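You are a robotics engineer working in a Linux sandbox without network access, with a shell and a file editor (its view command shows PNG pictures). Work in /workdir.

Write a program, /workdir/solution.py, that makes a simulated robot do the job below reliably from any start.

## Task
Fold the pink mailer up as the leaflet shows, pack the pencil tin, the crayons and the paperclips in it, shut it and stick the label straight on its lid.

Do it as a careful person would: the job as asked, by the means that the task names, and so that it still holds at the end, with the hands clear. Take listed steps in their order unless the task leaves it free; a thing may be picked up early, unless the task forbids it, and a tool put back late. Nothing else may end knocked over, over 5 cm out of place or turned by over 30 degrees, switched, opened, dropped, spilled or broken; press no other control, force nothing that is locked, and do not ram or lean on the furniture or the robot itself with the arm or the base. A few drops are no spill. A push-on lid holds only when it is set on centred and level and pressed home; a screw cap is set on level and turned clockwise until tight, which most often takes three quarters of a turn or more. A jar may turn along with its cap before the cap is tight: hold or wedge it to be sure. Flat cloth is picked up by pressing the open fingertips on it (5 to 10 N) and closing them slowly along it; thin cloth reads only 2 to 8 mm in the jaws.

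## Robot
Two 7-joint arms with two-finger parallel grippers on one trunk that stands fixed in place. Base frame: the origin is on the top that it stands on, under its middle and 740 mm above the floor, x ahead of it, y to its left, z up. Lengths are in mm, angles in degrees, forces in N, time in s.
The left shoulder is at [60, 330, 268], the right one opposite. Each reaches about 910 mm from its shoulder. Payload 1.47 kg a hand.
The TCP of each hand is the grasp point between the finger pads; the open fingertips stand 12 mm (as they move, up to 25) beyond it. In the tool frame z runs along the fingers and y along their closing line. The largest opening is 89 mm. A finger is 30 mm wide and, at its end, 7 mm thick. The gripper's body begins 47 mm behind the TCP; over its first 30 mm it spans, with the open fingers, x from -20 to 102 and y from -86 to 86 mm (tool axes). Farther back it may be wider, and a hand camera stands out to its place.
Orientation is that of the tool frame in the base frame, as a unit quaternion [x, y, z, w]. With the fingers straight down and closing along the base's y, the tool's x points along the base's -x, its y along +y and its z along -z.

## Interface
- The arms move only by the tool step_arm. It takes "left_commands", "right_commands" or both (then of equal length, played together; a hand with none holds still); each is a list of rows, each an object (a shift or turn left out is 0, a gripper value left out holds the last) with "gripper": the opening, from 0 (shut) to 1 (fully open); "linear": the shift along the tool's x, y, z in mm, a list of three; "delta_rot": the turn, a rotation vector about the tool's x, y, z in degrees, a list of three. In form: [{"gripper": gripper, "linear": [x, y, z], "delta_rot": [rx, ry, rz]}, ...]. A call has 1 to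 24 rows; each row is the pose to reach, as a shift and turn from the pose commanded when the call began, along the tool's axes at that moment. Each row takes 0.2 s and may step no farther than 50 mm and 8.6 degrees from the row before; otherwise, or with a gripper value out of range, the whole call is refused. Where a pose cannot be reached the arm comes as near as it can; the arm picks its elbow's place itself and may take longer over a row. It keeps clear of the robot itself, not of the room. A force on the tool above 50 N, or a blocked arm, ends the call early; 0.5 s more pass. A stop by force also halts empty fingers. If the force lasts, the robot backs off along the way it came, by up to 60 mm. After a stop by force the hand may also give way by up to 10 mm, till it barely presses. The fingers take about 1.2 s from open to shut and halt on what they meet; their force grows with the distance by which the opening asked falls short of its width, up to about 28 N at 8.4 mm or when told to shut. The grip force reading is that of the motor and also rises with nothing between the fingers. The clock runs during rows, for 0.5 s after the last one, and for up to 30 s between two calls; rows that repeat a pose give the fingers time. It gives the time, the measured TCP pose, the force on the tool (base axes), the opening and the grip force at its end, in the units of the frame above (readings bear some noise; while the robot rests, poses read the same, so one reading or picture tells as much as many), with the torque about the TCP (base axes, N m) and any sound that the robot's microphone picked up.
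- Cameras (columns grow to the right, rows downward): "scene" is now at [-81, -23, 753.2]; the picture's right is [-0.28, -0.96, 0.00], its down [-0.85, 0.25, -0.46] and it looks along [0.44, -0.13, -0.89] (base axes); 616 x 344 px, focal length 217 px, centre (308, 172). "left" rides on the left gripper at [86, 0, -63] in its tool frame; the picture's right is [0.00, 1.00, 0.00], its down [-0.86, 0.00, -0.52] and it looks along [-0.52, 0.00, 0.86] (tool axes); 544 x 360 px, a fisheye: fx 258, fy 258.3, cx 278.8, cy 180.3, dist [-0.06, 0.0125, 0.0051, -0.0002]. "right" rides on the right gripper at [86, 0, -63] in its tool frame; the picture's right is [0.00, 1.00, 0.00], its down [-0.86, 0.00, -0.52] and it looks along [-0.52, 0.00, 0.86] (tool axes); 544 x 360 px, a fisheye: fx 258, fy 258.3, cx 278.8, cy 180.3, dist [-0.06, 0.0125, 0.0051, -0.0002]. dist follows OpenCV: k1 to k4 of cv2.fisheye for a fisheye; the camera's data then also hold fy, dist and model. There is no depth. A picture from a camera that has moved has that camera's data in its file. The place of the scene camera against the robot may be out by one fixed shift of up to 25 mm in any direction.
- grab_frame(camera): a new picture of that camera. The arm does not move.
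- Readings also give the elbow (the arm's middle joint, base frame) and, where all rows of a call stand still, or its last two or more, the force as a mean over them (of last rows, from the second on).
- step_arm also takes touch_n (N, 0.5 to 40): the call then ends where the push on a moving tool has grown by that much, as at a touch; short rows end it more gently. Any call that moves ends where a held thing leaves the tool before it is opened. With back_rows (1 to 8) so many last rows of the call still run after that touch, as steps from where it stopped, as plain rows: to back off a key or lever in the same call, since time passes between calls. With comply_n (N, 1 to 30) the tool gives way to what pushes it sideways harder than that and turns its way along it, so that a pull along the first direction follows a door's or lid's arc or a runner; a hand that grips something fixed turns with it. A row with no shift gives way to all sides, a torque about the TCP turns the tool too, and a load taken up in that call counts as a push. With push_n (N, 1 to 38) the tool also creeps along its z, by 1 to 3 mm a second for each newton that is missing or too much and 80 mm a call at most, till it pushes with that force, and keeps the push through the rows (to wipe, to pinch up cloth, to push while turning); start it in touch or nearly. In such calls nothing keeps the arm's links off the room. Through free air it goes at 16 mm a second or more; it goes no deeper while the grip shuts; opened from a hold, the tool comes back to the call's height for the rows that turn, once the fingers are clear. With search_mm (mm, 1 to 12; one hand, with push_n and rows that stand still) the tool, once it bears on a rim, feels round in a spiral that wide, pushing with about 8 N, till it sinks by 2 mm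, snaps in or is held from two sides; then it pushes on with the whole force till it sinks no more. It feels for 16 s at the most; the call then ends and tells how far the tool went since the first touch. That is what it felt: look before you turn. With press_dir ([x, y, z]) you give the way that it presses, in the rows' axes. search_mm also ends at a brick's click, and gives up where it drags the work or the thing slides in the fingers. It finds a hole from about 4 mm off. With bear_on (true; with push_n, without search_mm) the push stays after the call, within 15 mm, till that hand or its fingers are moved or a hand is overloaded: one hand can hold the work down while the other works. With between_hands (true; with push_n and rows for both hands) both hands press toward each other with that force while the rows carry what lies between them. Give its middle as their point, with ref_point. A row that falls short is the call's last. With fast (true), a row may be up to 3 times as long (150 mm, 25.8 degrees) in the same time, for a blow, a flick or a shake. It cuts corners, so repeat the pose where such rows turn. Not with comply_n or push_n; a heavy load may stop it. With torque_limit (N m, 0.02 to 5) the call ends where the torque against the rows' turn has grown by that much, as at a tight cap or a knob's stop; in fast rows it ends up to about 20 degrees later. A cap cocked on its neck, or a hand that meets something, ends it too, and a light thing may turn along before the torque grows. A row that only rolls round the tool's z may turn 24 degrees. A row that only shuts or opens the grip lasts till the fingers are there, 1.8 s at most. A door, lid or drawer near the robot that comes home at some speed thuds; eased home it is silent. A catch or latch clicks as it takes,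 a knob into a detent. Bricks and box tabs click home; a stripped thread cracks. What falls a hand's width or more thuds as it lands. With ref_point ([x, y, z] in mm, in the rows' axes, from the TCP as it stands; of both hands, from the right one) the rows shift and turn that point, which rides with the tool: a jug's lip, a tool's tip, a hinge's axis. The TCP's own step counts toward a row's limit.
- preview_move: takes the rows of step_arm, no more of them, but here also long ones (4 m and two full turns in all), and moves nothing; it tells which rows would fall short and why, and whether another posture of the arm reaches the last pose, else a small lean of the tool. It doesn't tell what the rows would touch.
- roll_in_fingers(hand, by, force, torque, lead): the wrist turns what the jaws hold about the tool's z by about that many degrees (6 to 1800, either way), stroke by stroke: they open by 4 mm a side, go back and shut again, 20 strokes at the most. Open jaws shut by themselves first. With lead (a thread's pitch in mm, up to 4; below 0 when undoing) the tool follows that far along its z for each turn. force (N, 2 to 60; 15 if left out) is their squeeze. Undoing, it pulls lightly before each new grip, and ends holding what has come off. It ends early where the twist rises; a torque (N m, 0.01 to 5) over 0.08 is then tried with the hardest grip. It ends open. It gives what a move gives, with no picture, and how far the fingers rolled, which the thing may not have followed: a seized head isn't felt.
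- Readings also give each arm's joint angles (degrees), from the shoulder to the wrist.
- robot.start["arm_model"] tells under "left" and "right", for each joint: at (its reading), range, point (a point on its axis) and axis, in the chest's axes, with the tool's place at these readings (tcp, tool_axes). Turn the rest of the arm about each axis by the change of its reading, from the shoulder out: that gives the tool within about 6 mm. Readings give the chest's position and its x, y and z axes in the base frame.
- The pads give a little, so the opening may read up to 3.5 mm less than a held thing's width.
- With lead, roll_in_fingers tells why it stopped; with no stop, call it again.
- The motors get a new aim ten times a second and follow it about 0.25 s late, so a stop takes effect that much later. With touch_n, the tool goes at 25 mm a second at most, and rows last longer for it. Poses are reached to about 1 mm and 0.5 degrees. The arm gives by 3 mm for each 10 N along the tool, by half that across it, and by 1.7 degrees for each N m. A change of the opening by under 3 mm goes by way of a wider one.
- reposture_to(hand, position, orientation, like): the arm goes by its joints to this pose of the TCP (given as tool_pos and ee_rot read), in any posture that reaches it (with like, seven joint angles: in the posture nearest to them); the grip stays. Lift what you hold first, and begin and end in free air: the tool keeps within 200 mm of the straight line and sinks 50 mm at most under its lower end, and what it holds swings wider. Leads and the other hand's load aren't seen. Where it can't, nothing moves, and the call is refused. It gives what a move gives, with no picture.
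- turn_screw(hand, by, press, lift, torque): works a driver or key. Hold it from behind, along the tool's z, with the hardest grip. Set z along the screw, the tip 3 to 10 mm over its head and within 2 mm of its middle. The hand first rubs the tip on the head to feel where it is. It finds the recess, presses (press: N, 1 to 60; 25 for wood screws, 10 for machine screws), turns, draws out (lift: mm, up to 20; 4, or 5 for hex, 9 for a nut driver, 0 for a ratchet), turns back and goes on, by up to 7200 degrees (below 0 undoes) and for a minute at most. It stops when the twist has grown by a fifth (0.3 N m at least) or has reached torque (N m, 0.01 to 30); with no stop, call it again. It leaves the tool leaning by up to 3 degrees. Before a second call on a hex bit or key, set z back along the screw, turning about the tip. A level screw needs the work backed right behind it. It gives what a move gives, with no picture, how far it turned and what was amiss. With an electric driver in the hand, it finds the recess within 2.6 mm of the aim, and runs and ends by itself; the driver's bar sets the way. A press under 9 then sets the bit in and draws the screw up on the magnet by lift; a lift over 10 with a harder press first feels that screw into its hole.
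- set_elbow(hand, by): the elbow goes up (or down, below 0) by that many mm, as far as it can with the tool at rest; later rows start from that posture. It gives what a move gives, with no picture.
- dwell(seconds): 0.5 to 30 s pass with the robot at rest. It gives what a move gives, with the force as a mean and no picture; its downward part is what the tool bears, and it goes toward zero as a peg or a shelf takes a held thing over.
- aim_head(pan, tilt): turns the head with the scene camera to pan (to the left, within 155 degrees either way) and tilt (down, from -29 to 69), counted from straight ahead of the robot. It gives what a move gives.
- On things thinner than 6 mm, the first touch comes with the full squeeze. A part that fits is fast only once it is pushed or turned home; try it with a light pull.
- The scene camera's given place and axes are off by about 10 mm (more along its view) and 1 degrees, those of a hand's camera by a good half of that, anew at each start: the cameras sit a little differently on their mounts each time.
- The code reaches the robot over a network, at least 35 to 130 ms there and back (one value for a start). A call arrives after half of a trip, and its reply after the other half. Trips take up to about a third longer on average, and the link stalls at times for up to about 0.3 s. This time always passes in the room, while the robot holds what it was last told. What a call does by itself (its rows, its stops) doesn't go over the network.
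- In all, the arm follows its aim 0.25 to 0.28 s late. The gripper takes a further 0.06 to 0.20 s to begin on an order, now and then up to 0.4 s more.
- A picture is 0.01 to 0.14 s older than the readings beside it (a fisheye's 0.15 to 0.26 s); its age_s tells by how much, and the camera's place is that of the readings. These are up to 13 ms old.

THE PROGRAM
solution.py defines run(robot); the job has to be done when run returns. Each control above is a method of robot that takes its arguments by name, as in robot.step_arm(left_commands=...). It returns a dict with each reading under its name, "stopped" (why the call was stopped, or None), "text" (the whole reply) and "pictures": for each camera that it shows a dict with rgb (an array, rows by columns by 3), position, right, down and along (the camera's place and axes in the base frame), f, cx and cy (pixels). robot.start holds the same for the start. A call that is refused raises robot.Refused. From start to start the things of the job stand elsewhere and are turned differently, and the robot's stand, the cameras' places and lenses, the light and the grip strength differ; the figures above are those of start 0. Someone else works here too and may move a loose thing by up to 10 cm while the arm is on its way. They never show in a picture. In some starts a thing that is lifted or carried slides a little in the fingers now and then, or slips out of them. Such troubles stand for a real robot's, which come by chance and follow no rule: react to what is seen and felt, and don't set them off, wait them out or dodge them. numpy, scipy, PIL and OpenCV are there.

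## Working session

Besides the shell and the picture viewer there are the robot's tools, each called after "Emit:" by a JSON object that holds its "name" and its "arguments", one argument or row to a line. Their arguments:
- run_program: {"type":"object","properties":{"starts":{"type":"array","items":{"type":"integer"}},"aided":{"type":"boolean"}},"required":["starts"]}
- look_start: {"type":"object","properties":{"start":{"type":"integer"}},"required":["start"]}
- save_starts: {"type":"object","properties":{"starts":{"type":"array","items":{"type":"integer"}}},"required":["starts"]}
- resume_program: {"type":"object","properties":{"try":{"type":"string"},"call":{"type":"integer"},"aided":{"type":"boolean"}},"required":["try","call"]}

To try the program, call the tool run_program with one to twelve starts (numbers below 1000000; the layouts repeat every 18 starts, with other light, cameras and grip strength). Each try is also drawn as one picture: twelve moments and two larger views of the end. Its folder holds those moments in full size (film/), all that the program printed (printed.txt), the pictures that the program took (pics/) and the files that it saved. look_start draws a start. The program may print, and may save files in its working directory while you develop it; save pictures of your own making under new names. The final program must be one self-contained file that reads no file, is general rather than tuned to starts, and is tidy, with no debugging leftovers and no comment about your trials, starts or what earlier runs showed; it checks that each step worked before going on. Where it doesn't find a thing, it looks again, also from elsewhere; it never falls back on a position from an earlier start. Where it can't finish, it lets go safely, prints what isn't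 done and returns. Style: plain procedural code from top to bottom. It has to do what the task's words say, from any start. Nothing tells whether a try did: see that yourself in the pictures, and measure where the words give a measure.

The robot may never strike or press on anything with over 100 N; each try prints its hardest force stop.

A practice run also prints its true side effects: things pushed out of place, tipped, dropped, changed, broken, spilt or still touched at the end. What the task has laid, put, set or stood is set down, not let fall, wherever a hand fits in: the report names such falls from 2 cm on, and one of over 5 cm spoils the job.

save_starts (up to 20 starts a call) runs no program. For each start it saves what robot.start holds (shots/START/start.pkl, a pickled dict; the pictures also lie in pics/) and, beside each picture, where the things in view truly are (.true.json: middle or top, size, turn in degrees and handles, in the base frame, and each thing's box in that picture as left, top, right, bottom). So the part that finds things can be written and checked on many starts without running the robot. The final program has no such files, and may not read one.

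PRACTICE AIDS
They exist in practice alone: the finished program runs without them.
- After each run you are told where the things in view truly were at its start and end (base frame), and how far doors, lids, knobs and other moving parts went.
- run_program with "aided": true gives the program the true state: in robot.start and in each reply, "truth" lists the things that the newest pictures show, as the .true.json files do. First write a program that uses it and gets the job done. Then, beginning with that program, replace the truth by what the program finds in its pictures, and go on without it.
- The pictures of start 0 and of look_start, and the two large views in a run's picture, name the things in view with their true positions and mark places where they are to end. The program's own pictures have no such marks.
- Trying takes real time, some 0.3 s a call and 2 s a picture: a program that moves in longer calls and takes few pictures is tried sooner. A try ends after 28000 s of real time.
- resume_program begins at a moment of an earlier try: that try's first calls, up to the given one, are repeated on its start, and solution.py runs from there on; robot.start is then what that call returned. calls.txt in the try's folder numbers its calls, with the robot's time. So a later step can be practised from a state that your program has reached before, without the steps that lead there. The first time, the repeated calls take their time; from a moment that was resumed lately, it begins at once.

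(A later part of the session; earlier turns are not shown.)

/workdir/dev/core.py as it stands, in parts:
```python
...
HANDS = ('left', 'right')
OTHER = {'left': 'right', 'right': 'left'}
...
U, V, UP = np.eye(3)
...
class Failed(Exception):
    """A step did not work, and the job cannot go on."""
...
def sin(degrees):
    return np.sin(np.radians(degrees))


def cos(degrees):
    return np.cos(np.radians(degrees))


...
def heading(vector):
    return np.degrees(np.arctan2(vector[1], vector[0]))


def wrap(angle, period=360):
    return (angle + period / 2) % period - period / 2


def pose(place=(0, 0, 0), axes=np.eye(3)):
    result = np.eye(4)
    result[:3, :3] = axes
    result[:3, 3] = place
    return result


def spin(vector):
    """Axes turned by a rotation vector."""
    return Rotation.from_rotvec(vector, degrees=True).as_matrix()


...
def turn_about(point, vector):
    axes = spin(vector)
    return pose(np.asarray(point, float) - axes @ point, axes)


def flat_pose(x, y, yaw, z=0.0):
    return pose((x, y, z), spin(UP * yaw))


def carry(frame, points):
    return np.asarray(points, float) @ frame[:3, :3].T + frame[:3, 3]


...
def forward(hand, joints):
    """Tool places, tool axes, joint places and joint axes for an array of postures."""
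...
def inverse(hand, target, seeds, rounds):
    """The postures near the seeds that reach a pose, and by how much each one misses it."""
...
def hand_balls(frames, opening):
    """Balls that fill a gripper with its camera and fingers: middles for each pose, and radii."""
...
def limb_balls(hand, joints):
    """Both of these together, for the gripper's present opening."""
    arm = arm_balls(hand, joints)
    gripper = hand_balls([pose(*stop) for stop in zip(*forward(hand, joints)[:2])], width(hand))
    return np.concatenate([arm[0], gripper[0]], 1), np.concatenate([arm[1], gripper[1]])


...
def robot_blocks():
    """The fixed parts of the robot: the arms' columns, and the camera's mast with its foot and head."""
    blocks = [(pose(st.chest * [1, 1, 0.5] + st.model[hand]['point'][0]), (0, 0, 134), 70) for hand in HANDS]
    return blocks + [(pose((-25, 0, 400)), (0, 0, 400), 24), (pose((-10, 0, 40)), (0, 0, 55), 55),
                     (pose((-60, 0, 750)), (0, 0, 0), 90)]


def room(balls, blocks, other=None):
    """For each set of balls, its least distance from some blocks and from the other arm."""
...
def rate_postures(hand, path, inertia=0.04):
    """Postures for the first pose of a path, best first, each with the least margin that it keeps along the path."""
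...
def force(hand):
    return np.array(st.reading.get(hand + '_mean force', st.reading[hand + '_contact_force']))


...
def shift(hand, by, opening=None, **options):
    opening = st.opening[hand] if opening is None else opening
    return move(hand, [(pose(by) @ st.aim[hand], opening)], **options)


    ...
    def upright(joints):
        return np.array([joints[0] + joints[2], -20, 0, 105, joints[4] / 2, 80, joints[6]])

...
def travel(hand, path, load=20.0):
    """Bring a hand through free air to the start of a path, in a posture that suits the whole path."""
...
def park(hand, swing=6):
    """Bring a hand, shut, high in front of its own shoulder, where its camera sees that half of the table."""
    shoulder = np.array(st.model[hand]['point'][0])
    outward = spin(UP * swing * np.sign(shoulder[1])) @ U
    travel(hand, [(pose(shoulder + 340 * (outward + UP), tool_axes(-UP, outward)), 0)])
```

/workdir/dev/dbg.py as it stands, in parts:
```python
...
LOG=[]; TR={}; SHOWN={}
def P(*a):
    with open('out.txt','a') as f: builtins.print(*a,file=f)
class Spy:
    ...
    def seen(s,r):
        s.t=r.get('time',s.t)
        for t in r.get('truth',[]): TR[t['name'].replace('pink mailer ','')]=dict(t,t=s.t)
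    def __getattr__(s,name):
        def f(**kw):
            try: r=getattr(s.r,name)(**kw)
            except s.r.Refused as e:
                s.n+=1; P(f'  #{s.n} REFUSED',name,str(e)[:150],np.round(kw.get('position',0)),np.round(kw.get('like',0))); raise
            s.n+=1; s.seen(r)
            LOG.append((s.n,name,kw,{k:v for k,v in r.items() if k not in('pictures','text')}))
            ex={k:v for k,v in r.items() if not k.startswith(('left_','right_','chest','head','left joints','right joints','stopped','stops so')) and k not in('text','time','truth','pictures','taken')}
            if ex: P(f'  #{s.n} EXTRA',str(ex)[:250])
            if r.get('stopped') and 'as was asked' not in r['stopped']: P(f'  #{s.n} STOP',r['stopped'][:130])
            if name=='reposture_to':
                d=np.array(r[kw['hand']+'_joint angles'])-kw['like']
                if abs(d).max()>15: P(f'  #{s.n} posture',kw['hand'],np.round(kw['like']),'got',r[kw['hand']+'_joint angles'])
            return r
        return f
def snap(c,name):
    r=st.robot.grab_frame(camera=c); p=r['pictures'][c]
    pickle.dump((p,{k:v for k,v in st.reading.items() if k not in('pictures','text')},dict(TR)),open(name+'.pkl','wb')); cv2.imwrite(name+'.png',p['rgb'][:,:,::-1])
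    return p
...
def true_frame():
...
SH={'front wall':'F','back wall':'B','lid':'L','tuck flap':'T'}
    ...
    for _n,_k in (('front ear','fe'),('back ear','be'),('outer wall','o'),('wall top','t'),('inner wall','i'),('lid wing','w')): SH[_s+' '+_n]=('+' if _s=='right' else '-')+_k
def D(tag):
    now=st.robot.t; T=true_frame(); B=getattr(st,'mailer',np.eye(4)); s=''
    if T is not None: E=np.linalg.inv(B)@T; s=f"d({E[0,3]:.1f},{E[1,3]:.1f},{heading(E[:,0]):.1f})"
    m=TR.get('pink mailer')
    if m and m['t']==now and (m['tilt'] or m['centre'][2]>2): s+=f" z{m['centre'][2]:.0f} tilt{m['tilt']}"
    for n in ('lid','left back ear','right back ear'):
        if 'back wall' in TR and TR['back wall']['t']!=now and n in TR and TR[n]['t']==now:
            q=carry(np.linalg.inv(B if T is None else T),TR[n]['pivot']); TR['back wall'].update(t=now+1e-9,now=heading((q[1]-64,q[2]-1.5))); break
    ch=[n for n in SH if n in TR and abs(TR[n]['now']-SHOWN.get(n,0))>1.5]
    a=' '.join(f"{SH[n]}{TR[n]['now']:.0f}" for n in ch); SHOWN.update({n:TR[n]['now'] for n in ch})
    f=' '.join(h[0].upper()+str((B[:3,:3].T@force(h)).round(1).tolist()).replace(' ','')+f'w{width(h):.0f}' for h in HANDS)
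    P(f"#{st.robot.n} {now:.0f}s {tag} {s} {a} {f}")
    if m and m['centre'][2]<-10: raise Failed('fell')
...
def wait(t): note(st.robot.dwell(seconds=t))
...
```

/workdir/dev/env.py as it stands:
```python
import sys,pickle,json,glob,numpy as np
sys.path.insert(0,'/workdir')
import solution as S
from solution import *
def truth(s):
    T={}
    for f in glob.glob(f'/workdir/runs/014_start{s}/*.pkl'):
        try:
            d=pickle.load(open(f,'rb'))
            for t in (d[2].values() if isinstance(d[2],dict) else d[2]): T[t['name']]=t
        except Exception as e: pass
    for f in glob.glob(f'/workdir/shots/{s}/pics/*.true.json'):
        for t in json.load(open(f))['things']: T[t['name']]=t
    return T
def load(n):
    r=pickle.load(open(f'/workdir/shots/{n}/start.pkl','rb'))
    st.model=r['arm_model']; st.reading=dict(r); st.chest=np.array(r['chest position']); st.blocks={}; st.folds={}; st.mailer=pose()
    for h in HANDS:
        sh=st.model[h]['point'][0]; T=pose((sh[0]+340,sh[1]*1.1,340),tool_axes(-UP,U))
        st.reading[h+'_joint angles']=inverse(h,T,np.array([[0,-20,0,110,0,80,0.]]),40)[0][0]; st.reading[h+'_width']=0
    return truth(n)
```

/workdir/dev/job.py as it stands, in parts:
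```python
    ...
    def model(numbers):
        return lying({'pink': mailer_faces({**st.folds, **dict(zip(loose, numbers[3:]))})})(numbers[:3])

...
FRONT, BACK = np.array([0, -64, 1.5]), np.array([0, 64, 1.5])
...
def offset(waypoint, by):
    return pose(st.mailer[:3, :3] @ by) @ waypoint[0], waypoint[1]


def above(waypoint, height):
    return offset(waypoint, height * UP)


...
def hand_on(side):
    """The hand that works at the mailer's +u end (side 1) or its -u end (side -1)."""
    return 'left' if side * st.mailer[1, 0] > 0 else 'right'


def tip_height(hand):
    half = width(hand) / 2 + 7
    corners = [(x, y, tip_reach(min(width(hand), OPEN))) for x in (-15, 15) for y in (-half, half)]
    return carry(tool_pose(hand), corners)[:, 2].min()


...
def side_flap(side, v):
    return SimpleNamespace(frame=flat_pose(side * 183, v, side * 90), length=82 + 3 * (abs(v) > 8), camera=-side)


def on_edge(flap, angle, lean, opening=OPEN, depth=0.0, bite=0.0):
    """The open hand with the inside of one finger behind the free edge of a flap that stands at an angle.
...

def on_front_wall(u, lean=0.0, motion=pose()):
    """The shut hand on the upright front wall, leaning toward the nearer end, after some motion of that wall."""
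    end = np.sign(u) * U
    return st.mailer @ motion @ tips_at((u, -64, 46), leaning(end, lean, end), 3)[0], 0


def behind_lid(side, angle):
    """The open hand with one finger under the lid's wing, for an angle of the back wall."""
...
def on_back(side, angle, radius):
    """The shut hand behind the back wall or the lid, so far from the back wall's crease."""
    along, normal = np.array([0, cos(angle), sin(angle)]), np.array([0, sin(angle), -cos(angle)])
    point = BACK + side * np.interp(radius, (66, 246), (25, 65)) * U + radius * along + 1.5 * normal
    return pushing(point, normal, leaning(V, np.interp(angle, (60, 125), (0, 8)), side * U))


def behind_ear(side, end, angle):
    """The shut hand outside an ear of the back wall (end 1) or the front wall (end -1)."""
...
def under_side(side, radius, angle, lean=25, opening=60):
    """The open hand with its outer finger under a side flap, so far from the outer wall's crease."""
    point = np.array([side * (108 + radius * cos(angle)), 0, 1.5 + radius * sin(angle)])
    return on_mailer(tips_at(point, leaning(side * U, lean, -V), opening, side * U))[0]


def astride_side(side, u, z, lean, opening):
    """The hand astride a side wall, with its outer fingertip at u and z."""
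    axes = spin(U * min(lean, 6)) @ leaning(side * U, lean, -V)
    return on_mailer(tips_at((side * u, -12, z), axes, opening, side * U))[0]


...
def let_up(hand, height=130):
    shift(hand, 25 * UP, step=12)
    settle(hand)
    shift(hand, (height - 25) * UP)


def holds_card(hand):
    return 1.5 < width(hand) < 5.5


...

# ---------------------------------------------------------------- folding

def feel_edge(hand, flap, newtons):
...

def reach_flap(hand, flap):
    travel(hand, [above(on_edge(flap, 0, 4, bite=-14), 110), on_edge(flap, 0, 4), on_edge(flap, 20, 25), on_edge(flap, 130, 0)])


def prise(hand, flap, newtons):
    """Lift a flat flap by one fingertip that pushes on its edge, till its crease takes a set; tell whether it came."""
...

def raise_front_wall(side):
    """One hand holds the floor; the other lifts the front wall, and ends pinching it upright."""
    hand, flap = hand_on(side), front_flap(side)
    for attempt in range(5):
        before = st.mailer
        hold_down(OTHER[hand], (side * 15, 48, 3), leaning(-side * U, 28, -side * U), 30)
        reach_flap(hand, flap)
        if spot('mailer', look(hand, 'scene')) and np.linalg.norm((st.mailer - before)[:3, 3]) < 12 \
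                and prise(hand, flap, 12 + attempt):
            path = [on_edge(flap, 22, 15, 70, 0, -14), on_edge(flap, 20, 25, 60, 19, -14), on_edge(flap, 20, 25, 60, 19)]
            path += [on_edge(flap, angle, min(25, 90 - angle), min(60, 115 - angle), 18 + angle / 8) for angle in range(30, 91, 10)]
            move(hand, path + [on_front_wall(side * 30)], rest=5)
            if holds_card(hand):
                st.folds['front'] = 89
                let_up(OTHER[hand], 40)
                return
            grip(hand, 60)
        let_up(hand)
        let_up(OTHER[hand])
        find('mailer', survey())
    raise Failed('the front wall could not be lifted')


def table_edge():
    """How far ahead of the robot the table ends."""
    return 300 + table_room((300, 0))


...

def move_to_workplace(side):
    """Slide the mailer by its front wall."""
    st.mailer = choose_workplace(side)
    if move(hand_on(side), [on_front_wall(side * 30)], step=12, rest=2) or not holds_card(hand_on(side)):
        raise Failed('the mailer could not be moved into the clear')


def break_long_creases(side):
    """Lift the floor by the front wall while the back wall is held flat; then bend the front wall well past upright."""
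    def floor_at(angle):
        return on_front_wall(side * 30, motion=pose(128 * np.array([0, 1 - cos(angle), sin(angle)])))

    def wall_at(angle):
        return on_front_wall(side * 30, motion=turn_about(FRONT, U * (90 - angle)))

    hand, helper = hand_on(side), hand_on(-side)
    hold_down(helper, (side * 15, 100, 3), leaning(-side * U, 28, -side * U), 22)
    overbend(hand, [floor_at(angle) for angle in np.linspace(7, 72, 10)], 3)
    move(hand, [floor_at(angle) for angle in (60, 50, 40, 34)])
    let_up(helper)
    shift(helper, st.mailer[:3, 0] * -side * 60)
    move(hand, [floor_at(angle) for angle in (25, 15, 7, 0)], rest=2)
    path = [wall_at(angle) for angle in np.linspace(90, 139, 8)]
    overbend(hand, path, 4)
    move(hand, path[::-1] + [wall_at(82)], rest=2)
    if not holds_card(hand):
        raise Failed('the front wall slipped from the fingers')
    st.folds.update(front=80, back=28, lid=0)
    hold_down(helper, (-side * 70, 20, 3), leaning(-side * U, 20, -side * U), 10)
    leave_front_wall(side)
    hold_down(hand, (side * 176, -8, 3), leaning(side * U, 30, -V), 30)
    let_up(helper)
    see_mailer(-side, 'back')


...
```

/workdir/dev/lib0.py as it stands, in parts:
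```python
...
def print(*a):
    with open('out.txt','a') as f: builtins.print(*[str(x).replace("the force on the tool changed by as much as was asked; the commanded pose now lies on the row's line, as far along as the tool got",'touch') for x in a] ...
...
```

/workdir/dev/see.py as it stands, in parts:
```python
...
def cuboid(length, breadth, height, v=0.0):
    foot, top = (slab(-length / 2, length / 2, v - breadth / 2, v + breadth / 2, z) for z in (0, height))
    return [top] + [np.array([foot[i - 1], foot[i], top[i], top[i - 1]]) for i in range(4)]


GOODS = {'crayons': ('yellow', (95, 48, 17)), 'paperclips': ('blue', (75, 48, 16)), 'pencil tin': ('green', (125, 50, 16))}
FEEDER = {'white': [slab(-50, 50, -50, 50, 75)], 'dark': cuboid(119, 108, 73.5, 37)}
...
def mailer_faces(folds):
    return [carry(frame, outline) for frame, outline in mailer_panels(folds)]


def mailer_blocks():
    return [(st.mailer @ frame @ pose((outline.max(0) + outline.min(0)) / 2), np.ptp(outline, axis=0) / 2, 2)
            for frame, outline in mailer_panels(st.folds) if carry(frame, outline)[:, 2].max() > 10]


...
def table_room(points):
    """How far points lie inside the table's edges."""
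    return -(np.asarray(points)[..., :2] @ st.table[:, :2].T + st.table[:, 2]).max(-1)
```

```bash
    st.folds.update({'front': 90, 'back': 90, 'lid': 90, 'tuck': 90, ('wing', 1): 95, ('wing', -1): 95})
    st.locked.update(set(st.folds) - {'lid'})
    down = pushing(np.array([0, -40, 76]), UP, tool_axes(-UP, -side * U))
    move(far, [above(down, 70)])
    move(far, [above(down, 5)], step=10)
    bear_down(far, 8)
    height = tip_height(far)
    let_up(far)
    park(near)
    see_mailer(-side, 'lid')
    if height > 79 or st.folds['lid'] < 85:
        raise Failed('the lid did not go home')


# ---------------------------------------------------------------- labelling

def on_label(frame, corner, pitch, camera, opening=0, back=0):
    """The hand at a front corner of a label that lies level at a pose. The corner bends up along the fingers."""
    axes = leaning(-V, 90 - pitch, camera * U)
    return frame @ tips_at((corner * 35, -17, 0.7) - (14 + back) * axes[:, 2], axes, opening)[0], opening


def laying(corner, camera, droop, opening=0, back=0):
    """The hand with the label's far edge on the lid, while the label still slopes down by an angle."""
    frame = st.mailer @ pose((12, 68.5 - 67 * cos(min(droop, 35)), 76 + 67 * sin(droop)))
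    return on_label(frame, corner, 35, camera, opening, back)


def plan_peeling():
    """The hand, corner, pitch and side of the camera with the most room, at the feeder and over the lid."""
    top = st.places['label'] @ pose(75 * UP)
    hand = min(HANDS, key=lambda hand: np.linalg.norm(top[:3, 3] - st.model[hand]['point'][0]))
    at_lid = {camera: rate_postures(hand, [laying(0, camera, 90), laying(0, camera, 0)])[1][0] for camera in (1, -1)}

    def score(option):
        path = [on_label(top @ pose(by), *option, 34) for by in (-45 * V, 0 * V, 100 * UP)]
        clear = hand_room(path, robot_blocks() + mailer_blocks())
        return min(rate_postures(hand, path)[1][0], clear + 10, at_lid[option[2]], 30) - abs(option[1] - 24) / 3

    return hand, *max(((corner, pitch, camera) for corner in (1, -1) for pitch in (24, 16, 32) for camera in (1, -1)), key=score)


def peel_label():
    """Pinch a corner of the label and roll it up sideways till the label comes off the feeder."""
    for _ in range(5):
        planned = st.places['label']
        hand, corner, pitch, camera = plan_peeling()
        outward = unit((planned[:3, 3] - st.model[hand]['point'][0]) + 100 * (U - planned[:3, 1]))
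        travel(hand, [tips_at(planned[:3, 3] + 110 * outward + 200 * UP, leaning(outward, 25, outward))])
        find('label', look(hand))
        if has_moved(planned, st.places['label']):
            continue
        top = st.places['label'] @ pose(75 * UP)
        way = [on_label(top @ pose(by), corner, pitch, camera, 34) for by in ((0, -60, 40), -45 * V, 0 * V)]
        travel(hand, way)
        move(hand, way[1:], step=15, rest=2)
        grip(hand, 0)
        for roll in (5, 10, 20, 30, 45):
            rolled = on_label(top @ turn_about((corner * 16.7, 0, 0), -V * roll * corner), corner, pitch, camera)
            move(hand, [rolled], rest=4)
            move(hand, [above(rolled, 3)], rest=4)
            if np.linalg.norm(force(hand)) < 1.5:
                move(hand, [above(rolled, 15)], step=4)
                move(hand, [above(rolled, 50), above(on_label(top, corner, 35, camera), 120)])
                return hand, corner, camera
        grip(hand, 10)
        move(hand, [on_label(top, corner, pitch, camera, 10, 50)], step=4)
    raise Failed('the label did not come off its feeder')


def stick_label():
    for hand in HANDS:
        park(hand)
    hand, corner, camera = peel_label()
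    helper = OTHER[hand]
    aside = U if helper == hand_on(1) else -U
    path = [laying(corner, camera, droop) for droop in (90, 60, 43, 33, 23, 16, 9, 3, 0)]
    travel(hand, [above(path[0], 50), path[-1]], load=90)
    move(hand, path, step=5, rest=3)
    hold_down(helper, (12, 10, 76), leaning(aside + 0.3 * V, 40, aside), 10)
    grip(hand, 10)
    move(hand, [laying(corner, camera, 0, 10, 45)], step=2)
    move(hand, [above(laying(corner, camera, 0, 10, 70), 80)])
    park(hand)
    let_up(helper, 40)
    for u, v in ((0, 1), (1, 1), (1, 0), (-1, 0), (-1, 1), (-1, -1), (0, -1), (1, -1)):
        down = pushing(np.array([12 + 33 * u, 1.5 + 33 * v, 76]), UP, tool_axes(-UP, aside))
        move(helper, [(pose(25 * UP) @ st.aim[helper], 0), above(down, 28), above(down, 3)])
        shift(helper, (0, 0, 0), rest=6, push_n=8)
    let_up(helper)
    see_mailer(aside[0])


# ---------------------------------------------------------------- the job

def start_up(robot):
    st.robot, st.reading, st.model = robot, robot.start, robot.start['arm_model']
    st.chest = np.array(robot.start['chest position'])
    st.aim = {hand: tool_pose(hand) for hand in HANDS}
    st.opening = {hand: width(hand) for hand in HANDS}
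    st.casts, st.mounts = {}, {camera: np.zeros(6) for camera in ('scene', *HANDS)}
    st.mailer, st.folds, st.locked = pose(), {}, set()
    st.places, st.blocks, st.clicks = {}, {}, 0


def let_go():
    """Set down what a hand still carries, and take both hands off the work."""
    for hand in HANDS:
        if holds_goods(hand):
            shift(hand, -tip_height(hand) * UP, touch_n=5)
        grip(hand, min(width(hand) + 14, OPEN))
        let_up(hand)


def run(robot):
    start_up(robot)
    steps = [(look_over_table, 'finding the things'), (fold_mailer, 'folding the mailer'), (pack_goods, 'packing it'),
             (shut_mailer, 'shutting it'), (stick_label, 'sticking the label on')]
    for index, (step, _) in enumerate(steps):
        try:
            step()
        except (Failed, robot.Refused) as trouble:
            print(f'Stopped: {trouble}. Not done: {", ".join(words for _, words in steps[index:])}.')
            let_go()
            return
    for hand in HANDS:
        park(hand)
    print('The mailer is folded, packed, shut and labelled.')
E
python - <<'E'
s=open('/workdir/dev/job.py').read()
s=s.replace("""        st.folds['back'] = 0
        postures = [above(path[0], 100), *path[::3], down[-1]]
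        st.folds['back'] = 65
        travel(hand, postures)
""","""        travel(hand, [above(path[0], 100), *path[::3], down[-1]])
""")
open('/workdir/dev/job.py','w').write(s)
s=open('/workdir/dev/core.py').read()
s=s.replace("""    target, opening = path[0]
    postures,""","""    target, opening = path[0]
    if abs(opening - st.opening[hand]) > 1:
        grip(hand, opening)
    if len(path) == 1 and np.allclose(target[:3] * [30, 30, 30, 1], st.aim[hand][:3] * [30, 30, 30, 1], atol=4):
        return
    postures,""").replace("""work')
    if abs(opening - st.opening[hand]) > 1:
        grip(hand, opening)
""","""work')
""")
open('/workdir/dev/core.py','w').write(s)
E
cat dev/lint.py
```

```text
import symtable,builtins
src=open('/workdir/solution.py').read(); top=symtable.symtable(src,'s','exec')
G={s.get_name() for s in top.get_symbols() if s.is_assigned() or s.is_imported()}|set(dir(builtins))
def walk(t):
    for s in t.get_symbols():
        if s.is_global() and s.is_referenced() and s.get_name() not in G: print('UNDEFINED',s.get_name(),'in',t.get_name())
    for c in t.get_children(): walk(c)
walk(top)
```

```bash
cd /workdir && cp dev/dbg.py dev/dbg_old.py && python - <<'E'
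s=open('dev/dbg_old.py').read()
a=s.index("def snap("); b=s.index("MODEL=")
s=s[:a]+s[b:]
a=s.index("def D(tag)")
s=s[:a]+'''EV=[]; STATES={}; FIT=[]; VIEWS=[]; RESUME=None
def D(tag):
    now=st.robot.t; T=true_frame(); B=st.mailer; s=''; E=None
    if T is not None: E=np.linalg.inv(B)@T; E=(E[0,3],E[1,3],heading(E[:,0])); s="d(%.0f,%.0f,%.1f)"%E
    m=TR.get('pink mailer')
    if m and m['t']==now and (m['tilt']>1 or m['centre'][2]>3): s+=f" z{m['centre'][2]:.0f} tilt{m['tilt']}"
    for n in ('lid','left back ear','right back ear'):
        if 'back wall' in TR and TR['back wall']['t']!=now and n in TR and TR[n]['t']==now:
            q=carry(np.linalg.inv(B if T is None else T),TR[n]['pivot']); TR['back wall']=dict(TR['back wall'],t=now+1e-9,now=heading((q[1]-64,q[2]-1.5))); break
    ch=[n for n in SH if n in TR and abs(TR[n]['now']-SHOWN.get(n,0))>2]
    a=' '.join(f"{SH[n]}{TR[n]['now']:.0f}" for n in ch); SHOWN.update({n:TR[n]['now'] for n in ch})
    f=' '.join(h[0].upper()+str((B[:3,:3].T@force(h)).round(1).tolist()).replace(' ','') for h in HANDS if np.linalg.norm(force(h))>(.4 if 'overb' in tag else 2))
    P(f"#{st.robot.n} {now:.0f}s {tag} {s} {a} {f}")
    EV.append(dict(n=st.robot.n,t=now,tag=tag,err=E,truth=dict(TR),mailer=B,folds=dict(st.folds),F={h:B[:3,:3].T@force(h) for h in HANDS}))
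    STATES[st.robot.n]=pickle.dumps({k:v for k,v in vars(st).items() if k not in('robot','reading')})
    if m and m['centre'][2]<-10: raise Failed('fell')
def key(k): return k[0] if isinstance(k,str) else '-+'[k[1]>0]+k[0][0]
def hook(name):
    g=globals()[name]
    def f(*a,**k):
        n0=len(FIT); r=g(*a,**k); x=' '.join(str(v)[:5] for v in a[:1] if isinstance(v,(str,int)))
        if isinstance(r,(bool,np.bool_)): x+=' ok' if r else ' NO'
        if name=='see_mailer': x+=f" q{FIT[-1]:.2f}{'!'*(len(FIT)-n0-1)} <"+' '.join(f'{key(n)}{v:.0f}' for n,v in st.folds.items() if n not in st.locked)+'>'
        if name=='spot':
            x+=f' q{max(FIT[n0:]):.2f}'
            if r and a[0] in TR: t=TR[a[0]]; p=st.places[a[0]]; x+=' e(%.0f,%.0f,%.0f)'%(*(p[:2,3]-t['centre'][:2]),wrap(heading(p[:,0])-t['yaw'],360 if a[0]=='label' else 180))
        if name=='feel_edge': x+=' bite%.0f z%.1f'%(r[0],tip_height(a[0]))
        if name=='choose_workplace': x+=' %.0f,%.0f,%.0f'%(*r[:2,3],heading(r[:,0]))
        if name=='plan_peeling': x+=str(r)
        if name in('pack','stick_label','peel_label'):
            t=TR.get(a[0] if a else 'label')
            if t: x+=f" at{carry(np.linalg.inv(st.mailer),t['centre']).round()} yaw{wrap(t['yaw']-heading(st.mailer[:,0])):.0f} tilt{t['tilt']}"
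        D(name+' '+x); return r
    globals()[name]=f
for _n in 'spot see_mailer bear_down take_front_wall overbend feel_edge prise raise_front_wall choose_workplace move_to_workplace fold_ears raise_side right_lid roll_side pack crease_tuck_flap lower_lid plan_peeling peel_label stick_label'.split(): hook(_n)
_fit=fit_outline
def fit_outline(*a,**k):
    r=_fit(*a,**k); FIT.append(r[1]); return r
_look=look
def look(*c):
    n=len(st.robot.shots); r=_look(*c)
    pickle.dump(dict(shots=st.robot.shots[n:],cams=c,reading={k:v for k,v in st.reading.items() if k not in('pictures','text')},truth=dict(TR),frame=true_frame(),st={k:v for k,v in vars(st).items() if k not in('robot','reading')}),open(f'look{st.robot.n:03d}.pkl','wb')); return r
_run=run
def run(robot):
    t0=_time.time(); robot=Spy(robot); bp=builtins.print
    globals()['print']=lambda *a:(bp(*a),P(*a))
    try:
        if RESUME:
            vars(st).update(pickle.loads(RESUME)); st.robot=robot; wait(0.5); resumed()
        else: _run(robot)
    except Exception: P(traceback.format_exc()[-900:])
    P('end',round(robot.t),'real',round(_time.time()-t0),'cpu',round(_time.process_time()))
    pickle.dump(LOG,open('log.pkl','wb')); pickle.dump((EV,STATES),open('ev.pkl','wb'))
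'''
s=s.replace("s.n=0;","s.n=0; s.shots=[];").replace("            s.n+=1; s.seen(r)\n","            s.n+=1; s.seen(r)\n            if name=='grab_frame': s.shots.append(r['pictures'][kw['camera']])\n")
open('dev/dbg.py','w').write(s)
E
cat > dev/fake.py <<'E'
import sys,pickle,numpy as np,os,time
sys.path.insert(0,'/workdir/dev'); from env import truth,S
os.makedirs(f'/tmp/fk{os.getpid()}',exist_ok=True); os.chdir(f'/tmp/fk{os.getpid()}')
from scipy.spatial.transform import Rotation
st=S.st; OUT=[]
def where():
    f=sys._getframe(2); n=[]
    while f and len(n)<2:
        if f.f_code.co_name not in('f','move','shift','travel','reposture','overbend','<genexpr>','let_up','grip','step_arm','reposture_to','tv'): n.append(f.f_code.co_name+':'+str(f.f_lineno))
        f=f.f_back
    return n[0] if n[0].split(':')[0] not in('hold_down','see_mailer','park','reach_flap','take_front_wall') else n[0].split(':')[0]+'<'+n[1]
class Fake:
    class Refused(Exception): pass
    def __init__(s,n):
        s.start=pickle.load(open(f'/workdir/shots/{n}/start.pkl','rb')); s.r={k:v for k,v in s.start.items() if k not in('pictures','arm_model')}; s.low={}
    def put(s,h,T,q):
        d=T[:3,3]-s.r[h+'_tool_pos']; s.r=dict(s.r)
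        if np.linalg.norm(d)>.01: s.r[h+'_contact_force']=(-14*d/np.linalg.norm(d)*('peel' not in where())).tolist()
        q,miss=S.inverse(h,T,np.array([q]),10)
        s.r[h+'_tool_pos']=T[:3,3].tolist(); s.r[h+'_ee_rot']=Rotation.from_matrix(T[:3,:3]).as_quat().tolist(); s.r[h+'_joint angles']=q[0].round(1).tolist()
        st.reading=s.r; b=S.limb_balls(h,q); w=where()
        for k,g in (('miss',25-5*miss[0]),('arm',S.room(b,[(S.pose((0,0,9000)),0,0)],S.OTHER[h])[0]),('robot',S.room((b[0][:,2:],b[1][2:]),S.robot_blocks())[0]),('feeder',S.room(b,[st.blocks['label']])[0] if 'label' in st.blocks and 'peel' not in w else 99)):
            if g<s.low.get((k,w,h[0]),12): s.low[k,w,h[0]]=round(g)
    def reposture_to(s,hand,position,orientation,like):
        for q in np.linspace(s.r[hand+'_joint angles'],like,7)[1:-1]:
            p,a=S.forward(hand,q[None])[:2]; s.put(hand,S.pose(p[0],a[0]),q)
            mb=S.mailer_blocks()
            if mb:
                g=S.room(S.limb_balls(hand,q[None]),mb)[0]; k=('box',(lambda:where())(),hand[0])
                if g<s.low.get(k,8): s.low[k]=round(g)
        s.put(hand,S.pose(position,Rotation.from_quat(orientation).as_matrix()),like); s.r['time']+=2.5; return s.r
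    def step_arm(s,**kw):
        s.r['heard']='click'*('push_n' in kw)
        for h in S.HANDS:
            if h+'_commands' in kw:
                T0=S.pose(s.r[h+'_tool_pos'],Rotation.from_quat(s.r[h+'_ee_rot']).as_matrix()); last=None
                for c in kw[h+'_commands']:
                    s.r[h+'_width']=max(48 if (lambda:where())().startswith('pack') or s.r[h+'_width']==48 else 3,c['gripper']*89); s.r['time']+=.2
                    if c!=last: s.put(h,T0@S.pose(c['linear'],S.spin(c['delta_rot'])),s.r[h+'_joint angles'])
                    last=c
                if 'push_n' in kw: s.r[h+'_contact_force']=[0,0,kw['push_n']]
        s.r['time']+=.6
        return s.r
    def dwell(s,seconds): s.r['time']+=seconds; return s.r
    def aim_head(s,**k): return s.r
_tv=S.travel
def tv(hand,path,load=20.):
    q,m=S.rate_postures(hand,path,load/500)
    if m[0]<18 or (q[0,5]<0 and abs(q[0,4])>90): OUT.append(f"{(lambda:where())()}{hand[0].upper()}={m[0]:.0f}{'f'*int(q[0,5]<0)}")
    return _tv(hand,path,load)
S.travel=tv; S.D=lambda t:OUT.append(t) if t.startswith(('choose','plan_p')) else None; S.look=lambda *c:[]; S.FIT+= [1]
S.fit_outline=lambda v,m,g,*a:(S.FIT.append(1),(np.array(g),1))[1]
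def spot(name,views,calibrate=False):
    t=T['pink mailer' if name=='mailer' else name]; F=S.flat_pose(*t['centre'][:2],t['yaw'])
    if name=='mailer': st.mailer=F; return True
    if name in st.places and name not in st.blocks: F=st.mailer
    c=np.vstack(sum(S.FEEDER.values(),[]) if name=='label' else S.cuboid(*S.GOODS[name][1])); st.places[name]=F; st.blocks[name]=F@S.pose((c.max(0)+c.min(0))/2),np.ptp(c,axis=0)/2,0
    return True
S.spot=spot
if __name__=='__main__':
    for n in map(int,sys.argv[1:]):
        T=truth(n); OUT.clear(); e={8:378,16:378,15:640}.get(n,426); S.find_table=lambda v:np.array([[1,0,-e],[-1,0,-250.]])
        for k,d in (('pencil tin',(250,-650)),('crayons',(60,-620)),('paperclips',(350,-520))):
            if k not in T: T[k]=dict(centre=d,yaw=0); OUT.append('?'+k)
        open('out.txt','w'); r=Fake(n); S.run(r); print(n,' '.join(OUT),'|',' '.join(f'{k[0]}@{k[1]}{k[2].upper()}={v}' for k,v in r.low.items()),'|',' '.join(l.strip() for l in open('out.txt') if 'EXTRA' not in l and 'is folded' not in l)[-700:],flush=True)
E
./b core see job dbg; (python dev/fake.py 0 1 2 > /tmp/f1 2>&1 &  python dev/fake.py 3 4 8 > /tmp/f2 2>&1; wait); cat /tmp/f1 /tmp/f2
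```

```text
UNDEFINED resumed in run
20:17:54
Stopped: the lid did not go home. Not done: shutting it, sticking the label on.
0 choose_workplace -1 380,-115,90 fold_ears:1084L=2 fold_ears:1084R=21f pack:1227R=25f | arm@park<fold_mailer:1147L=7 miss@break_long_creases:1033R=-2015 miss@break_long_creases:1034R=-1971 miss@crease_back_wall:1071L=-6 box@lower_lid:1312L=-3 | Stopped: the lid did not go home. Not done: shutting it, sticking the label on. end 591 real 23 cpu 23
Stopped: the lid did not go home. Not done: shutting it, sticking the label on.
1 reach_flap<raise_front_wall:956R=17 choose_workplace -1 388,-70,95 fold_ears:1084L=-15f fold_ears:1084R=16 pack:1227R=25f | arm@park<fold_mailer:1147L=-30 miss@crease_back_wall:1071L=-29 robot@fold_ears:1086L=-4 miss@fold_ears:1088L=6 box@lower_lid:1312L=-3 | Stopped: the lid did not go home. Not done: shutting it, sticking the label on. end 586 real 24 cpu 47
Stopped: the lid did not go home. Not done: shutting it, sticking the label on.
2 choose_workplace -1 380,-160,90 hold_down<break_long_creases:1026L=2 fold_ears:1084L=16 fold_ears:1084R=17 pack:1227R=24f | arm@hold_down<break_long_creases:1026L=-13 arm@break_long_creases:1033R=-23 robot@break_long_creases:1033R=-11 robot@break_long_creases:1034R=-11 arm@break_long_creases:1034R=-24 box@lower_lid:1312L=-3 | Stopped: the lid did not go home. Not done: shutting it, sticking the label on. end 573 real 23 cpu 70
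Stopped: the lid did not go home. Not done: shutting it, sticking the label on.
3 choose_workplace 1 380,175,90 | arm@park<fold_mailer:1147R=3 miss@break_long_creases:1033L=-2137 miss@break_long_creases:1034L=-2072 robot@pack:1235L=8 robot@pack:1242L=11 box@lower_lid:1312R=-3 | Stopped: the lid did not go home. Not done: shutting it, sticking the label on. end 572 real 26 cpu 26
Stopped: the lid did not go home. Not done: shutting it, sticking the label on.
4 reach_flap<raise_front_wall:956L=9 choose_workplace 1 388,205,95 | arm@park<fold_mailer:1147R=-31 box@park<fold_mailer:1147R=2 miss@break_long_creases:1033L=-2114 miss@break_long_creases:1034L=-2038 robot@pack:1234R=0 robot@pack:1235R=2 robot@pack:1236R=7 robot@pack:1239R=5 box@lower_lid:1312R=-3 | Stopped: the lid did not go home. Not done: shutting it, sticking the label on. end 575 real 22 cpu 48
Stopped: the lid did not go home. Not done: shutting it, sticking the label on.
8 reach_flap<raise_front_wall:956R=13f choose_workplace -1 340,-130,95 crease_back_wall:1068L=7 fold_ears:1084L=-4f fold_ears:1084R=23f pack:1227R=24f pack:1227R=25f fold_wing:1287R=12 | arm@park<fold_mailer:1147L=8 robot@raise_back_wall:1052L=-3 robot@crease_back_wall:1068L=-4 robot@crease_back_wall:1069L=-9 box@lower_lid:1312L=0 | Stopped: the lid did not go home. Not done: shutting it, sticking the label on. end 611 real 30 cpu 78
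```

```bash
cd /workdir && python - <<'E'
s=open('dev/job.py').read()
s=s.replace('''def on_front_wall(u, lean=0.0, motion=pose()):
    """The shut hand on the upright front wall, leaning toward the nearer end, after some motion of that wall."""
    end = np.sign(u) * U
''','''def on_front_wall(u, lean=0.0, floor=0.0, wall=90.0):
    """The shut hand on the front wall, leaning toward the nearer end, for angles of the floor and the wall to the table."""
    end = np.sign(u) * U
    motion = pose(128 * np.array([0, 1 - cos(floor), sin(floor)])) @ turn_about(FRONT, U * (90 - wall))
''')
a=s.index("    def floor_at(angle)"); b=s.index("    hand, helper = hand_on(side), hand_on(-side)")
s=s[:a]+s[b:]
s=s.replace("floor_at(angle)","on_front_wall(side * 30, floor=angle)").replace("wall_at(angle)","on_front_wall(side * 30, wall=angle)").replace("wall_at(82)","on_front_wall(side * 30, wall=82)")
s=s.replace('''def reach_flap(hand, flap):
    travel(hand, [above(on_edge(flap, 0, 4, bite=-14), 110), on_edge(flap, 0, 4), on_edge(flap, 20, 25), on_edge(flap, 130, 0)])
''','''def reach_flap(hand, flap, afterwards):
    travel(hand, [above(on_edge(flap, 0, 4, bite=-14), 110), on_edge(flap, 0, 4), on_edge(flap, 20, 25), *afterwards])
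''')
s=s.replace("        reach_flap(hand, flap)\n        if prise(hand, flap, 5.5)","        reach_flap(hand, flap, [under_side(side, 113, 108)])\n        if prise(hand, flap, 5.5)")
s=s.replace("        before = st.mailer\n","        before, workplace = st.mailer, choose_workplace(side)\n")
s=s.replace("        reach_flap(hand, flap)\n","        reach_flap(hand, flap, [on_front_wall(side * 30), *moved_to(workplace, creasing(side))])\n")
s=s.replace("""                let_up(OTHER[hand], 40)
                return
""","""                step_aside(-side)
                return workplace
""")
s=s.replace("and ends pinching it upright.","and ends pinching it upright.\n\n    Gives the workplace, for which the arm's posture has been chosen too.\n    ")
s=s.replace('''    let_up(helper)
    shift(helper, st.mailer[:3, 0] * -side * 60)
''','''    step_aside(-side)
''')
s=s.replace('''def holds_card''','''def step_aside(side):
    let_up(hand_on(side), 50)
    shift(hand_on(side), st.mailer[:3, :3] @ (side * 90, 0, 90))


def holds_card''')
s=s.replace("def move_to_workplace(side):","def move_to_workplace(side, workplace):").replace("st.mailer = choose_workplace(side)\n    if move","st.mailer = workplace\n    if move").replace("    raise_front_wall(side)\n    park(far)\n    move_to_workplace(side)","    workplace = raise_front_wall(side)\n    park(far)\n    move_to_workplace(side, workplace)")
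a=s.index("def table_edge"); b=s.index("def move_to_workplace")
s=s[:a]+s[b:]
s=s.replace('''# ---------------------------------------------------------------- folding
''','''# ---------------------------------------------------------------- the workplace

def table_edge():
    """How far ahead of the robot the table ends."""
    return 300 + table_room((300, 0))


def moved_to(place, path):
    return [(place @ np.linalg.inv(st.mailer) @ target, opening) for target, opening in path]


def creasing(side):
    return [on_front_wall(side * 30, 0, floor, wall) for floor, wall in ((0, 90), (72, 90), (0, 115), (0, 139))]


def choose_workplace(side):
    """A place where the mailer's front faces away from the robot, its lid has room to rise and both hands can work.

    Neither the mailer on its way there nor the hands at their work may meet other things.
    """
    work = [(side, creasing(side)), (-side, [behind_lid(-side, angle) for angle in (24, 80, 138)]),
            (-side, [on_back(-side, 56, 246), on_back(-side, 156, 66)])]
    for end in (1, -1):
        work += [(end, [offset(behind_ear(end, 1, -35), (end * 45, 15, 10)), behind_ear(end, 1, 60), behind_ear(end, -1, 0)]),
                 (end, [on_edge(side_flap(end, -34 * (end != side)), 0, 4, bite=-14), astride_side(end, 275, 60, 45, 64)])]
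    balls = [hand_balls([target], opening) for _, path in work for target, opening in moved_to(pose(), path)]
    middles, radii = np.concatenate([ball[0] for ball in balls], 1), np.concatenate([ball[1] for ball in balls])
    rim = np.vstack([np.linspace(face, np.roll(face, 1, axis=0), 7).reshape(-1, 3) for face in mailer_faces({'front': 90})])
    lid, pinch, things = rim[rim[:, 1] > 139], np.array([side * 30, -64, 0]), list(st.blocks.values())
    posts = [(-10, 0)] + [st.model[hand]['point'][0][:2] for hand in HANDS]

    def crowding(x, y, yaw):
        goal, turn = flat_pose(x, y, yaw), wrap(yaw - heading(st.mailer[:, 0]))
        way = carry(goal, pinch) - carry(st.mailer, pinch)
        slide = np.array([carry(pose(way * part) @ st.mailer @ turn_about(pinch, UP * turn * part), rim)
                          for part in (0.2, 0.4, 0.6, 0.8, 1)])
        gaps = np.linalg.norm(carry(goal, lid)[:, None, :2] - posts, axis=2).min(0)
        lacks = [2 * (10 - room((slide, 0), things).min()), 3 * (8 - room((carry(goal, middles), radii), things)[0]),
                 3 * (60 - gaps[0]), 0.5 * (62 - gaps[1:].min()), 0.4 * (x + 46 - table_edge())]
        return np.maximum(lacks, 0).sum() + 0.05 * abs(abs(y) - 175) + 0.3 * abs(yaw - 90) + 0.05 * abs(x - 380)

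    farthest, best = min(table_edge() - 30, 396), (np.inf, None)
    places = [(farthest - back, np.sign(st.mailer[1, 3]) * y, yaw)
              for back in (0, 16, 36) for y in range(70, 261, 15) for yaw in range(75, 106, 5)]
    for cost, place in sorted((crowding(*place), place) for place in places)[:40]:
        for end, path in work:
            if cost < best[0]:
                cost += max(22 - rate_postures(hand_on(end), moved_to(flat_pose(*place), path))[1][0], 0)
        best = min(best, (cost, place), key=lambda option: option[0])
    return flat_pose(*best[1])


# ---------------------------------------------------------------- folding
''')
open('dev/job.py','w').write(s)
s=open('dev/fake.py').read()
s=s.replace("S.spot=spot\n","S.spot=spot; _th=S.tip_height; S.tip_height=lambda h:min(_th(h),75)\n").replace("open('out.txt','w'); r=Fake(n); S.run(r);","open('out.txt','w'); r=Fake(n); so=sys.stdout; sys.stdout=open('/dev/null','w'); S.run(r); sys.stdout=so;")
open('dev/fake.py','w').write(s)
E
sed -i "s/|set(dir(builtins))/|set(dir(builtins))|{'resumed'}/" dev/lint.py
cat > f <<'E'
#!/bin/bash
cd /workdir; echo "$@" | tr ' ' '\n' | OMP_NUM_THREADS=1 OPENBLAS_NUM_THREADS=1 xargs -P2 -n1 python dev/fake.py 2>&1 | sort -n
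E
chmod +x f; ./b core see job dbg; ./f 0 1 2 3 4 8
```

```text
20:26:07
0 choose_workplace -1 360,-130,95 reach_flap<raise_front_wall:1017R=6 crease_back_wall:1085L=11 fold_ears:1101L=-4f fold_ears:1101R=15 pack:1244R=25f plan_peeling ('left', 1, 24, 1) | miss@break_long_creases:1050R=-2121 miss@break_long_creases:1051R=-2064 robot@crease_back_wall:1085L=1 robot@crease_back_wall:1086L=-4 box@lower_lid:1329L=-3 miss@stick_label:1440L=-80 miss@park<stick_label:1441L=-80 | end 651 real 29 cpu 29
1 choose_workplace -1 396,-70,90 reach_flap<raise_front_wall:1017R=-4 fold_ears:1101L=1 fold_ears:1101R=17f pack:1244R=25f plan_peeling ('left', 1, 24, -1) | miss@break_long_creases:1050R=-1833 miss@break_long_creases:1051R=-1775 box@lower_lid:1329L=-3 miss@stick_label:1440L=-80 miss@park<stick_label:1441L=-80 | end 659 real 32 cpu 32
2 choose_workplace -1 380,-160,90 reach_flap<raise_front_wall:1017R=6 fold_ears:1101L=16 fold_ears:1101R=17 pack:1244R=24f plan_peeling ('left', 1, 24, 1) | miss@break_long_creases:1050R=-2145 miss@break_long_creases:1051R=-2084 box@lower_lid:1329L=-3 miss@stick_label:1440L=-81 miss@park<stick_label:1441L=-80 | end 648 real 29 cpu 29
3 choose_workplace 1 380,160,90 reach_flap<raise_front_wall:1017L=6 fold_ears:1101R=16 fold_ears:1101L=17 plan_peeling ('left', 1, 24, 1) | miss@break_long_creases:1050L=-2146 miss@break_long_creases:1051L=-2084 robot@pack:1252L=8 robot@pack:1259L=8 box@lower_lid:1329R=-3 | end 642 real 32 cpu 33
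4 choose_workplace 1 380,190,105 reach_flap<raise_front_wall:1017L=-46 |  | Stopped: the left hand cannot reach its work. Not done: folding the mailer, packing it, shutting it, sticking the label on. end 42 real 5 cpu 5
8 choose_workplace -1 348,-175,90 reach_flap<raise_front_wall:1017R=-12f fold_ears:1101L=14 fold_ears:1101R=12 pack:1244R=24f pack:1244R=25f fold_wing:1304R=12 plan_peeling ('left', 1, 24, -1) | robot@crease_back_wall:1085L=5 robot@crease_back_wall:1086L=3 box@lower_lid:1329L=0 | end 664 real 40 cpu 40
```

```bash
cd /workdir && cat > /tmp/k2.py <<'E'
import sys; sys.path.insert(0,'/workdir/dev')
from env import *
load(0); np.set_printoptions(suppress=True,linewidth=200)
for g in ((360,-125,90),(380,-175,90),(380,-190,80),(348,-175,90)):
    st.mailer=flat_pose(*g); s=-1
    for nm,X in (('base',pose()),('flipcam',pose(axes=spin(UP*180))),('lean-15',turn_about(UP*24,V*15)),('lean-30',turn_about(UP*24,V*30)),('lean+20',turn_about(UP*24,V*-20))):
        p=[(t@X,o) for t,o in creasing(s)]; q,m=rate_postures('right',p); j=q[:1]
        for t,o in p: j,_=inverse('right',t,j,12)
        print(g,nm,q[0].round(),j[0].round(),round(m[0]),[round(rate_postures('right',[x])[1][0]) for x in p])
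E
python /tmp/k2.py; python - <<'E'
import pickle,numpy as np
L=pickle.load(open('/workdir/runs/038_start18/log.pkl','rb'))
for n,name,kw,r in L[20:42]:
    if 'right_joint angles' in r and 'right_commands' in kw: print(n,np.round(r['right_joint angles']),np.round(r['right_tool_pos']))
E
```

```text
(360, -125, 90) base [-69. -53.  92. 137.  64.  63.  71.] [-31. -72. 117. 158. 134.  16.  60.] 25 [45, 45, 44, 30]
(360, -125, 90) flipcam [ 60.   4. -34. 142.   4.  34. -68.] [  48.   -2.   -8.  163. -124.   37.   69.] 27 [45, 45, 43, 30]
(360, -125, 90) lean-15 [  3.  44.  46. 102. 134. -66. -19.] [ 40.  37.  28. 148.  84. -67.  77.] 21 [45, 45, 45, 43]
(360, -125, 90) lean-30 [ 38.  46.   6.  89. 153. -70. -32.] [ 81.  44. -11. 127. 120. -53.  51.] 8 [45, 45, 45, 45]
(360, -125, 90) lean+20 [ 19.   2.  -0. 147.  39.  31.  75.] [ 164.  -51. -136.  172.   12.  -86.   74.] 12 [45, 44, 41, 1]
(380, -175, 90) base [-77. -58.  91. 136.  67.  67.  62.] [-36. -75. 116. 162. 145.  25.  45.] 21 [45, 45, 43, 27]
(380, -175, 90) flipcam [-65.  34.  83. 139. -48.  48. -37.] [ -92.    7.  118.  165. -138.   38.   68.] 25 [45, 45, 43, 27]
(380, -175, 90) lean-15 [ -5.  42.  47. 105. 133. -64. -25.] [ 29.  36.  30. 156.  73. -69.  80.] 20 [45, 45, 42, 35]
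(380, -175, 90) lean-30 [ 33.  43.   5.  93. 150. -66. -36.] [ 77.  41. -12. 136. 109. -49.  59.] 13 [45, 45, 45, 45]
(380, -175, 90) lean+20 [-42.   5.  52. 145.  31.  32.  74.] [-56. -21.  84. 169. 163.  41. -43.] 18 [45, 45, 39, 9]
(380, -190, 80) base [-78. -61.  89. 139.  69.  69.  67.] [-34. -79. 120. 162. 130.  22.  71.] 18 [45, 45, 26, 25]
(380, -190, 80) flipcam [ 46.   2. -31. 145.   2.  34. -66.] [  28.   -4.    2.  166. -125.   36.   70.] 25 [45, 45, 37, 25]
(380, -190, 80) lean-15 [ -8.  41.  47. 106. 135. -64. -19.] [ 29.  37.  30. 151.  83. -68.  80.] 16 [45, 45, 44, 37]
(380, -190, 80) lean-30 [ 24.  44.  11.  94. 149. -69. -28.] [ 64.  42.  -3. 131. 114. -56.  57.] 9 [45, 45, 45, 45]
(380, -190, 80) lean+20 [ 13.  -0.  -5. 149.  39.  31.  74.] [ 152.  -52. -137.  174.   10.  -88.   72.] 8 [45, 44, 35, -1]
(348, -175, 90) base [-68. -40.  89. 144.  55.  52.  70.] [-32. -65. 115. 163. 153.  16.  35.] 29 [45, 45, 25, 16]
(348, -175, 90) flipcam [ 57.  -2. -37. 148.  -2.  33. -69.] [  34.   -8.   -2.  170. -135.   35.   73.] 16 [45, 45, 32, 16]
(348, -175, 90) lean-15 [-12.  43.  57. 114. 127. -65. -16.] [ 27.  39.  37. 159.  76. -75.  84.] 14 [45, 45, 25, 26]
(348, -175, 90) lean-30 [-70. -47. 102. 134.  25.  55. 103.] [-33. -67. 114. 160.  35.  22. 150.] 28 [45, 45, 45, 45]
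(348, -175, 90) lean+20 [-31.  -3.  43. 150.  40.  34.  67.] [-37. -20.  69. 174. 168.  39. -47.] 8 [45, 39, 32, 2]
23 [ 32. -22.   7. 153.   3.  48. 125.] [ 315. -126.  145.]
24 [ 35. -38.  11. 156.   7.  62. 129.] [ 251. -128.  194.]
26 [ 32. -21.   7. 153.   3.  48. 124.] [ 317. -126.  142.]
30 [ 26.  -9.   2. 142.   0.  47. 117.] [ 402. -155.  142.]
31 [ 24.   4.   1. 142.   0.  35. 115.] [ 425. -156.   73.]
32 [101.  31. -34. 170.  47. -43. 121.] [ 371. -155.   49.]
34 [ 96.  34. -76. 130.  43.  58.  82.] [ 436. -154.   74.]
38 [ 96.  34. -76. 130.  43.  58.  82.] [ 436. -154.   74.]
39 [113.  29. -98. 125.  32.  72.  89.] [ 434. -155.  182.]
41 [113.  29. -98. 124.  32.  72.  89.] [ 435. -155.  182.]
```

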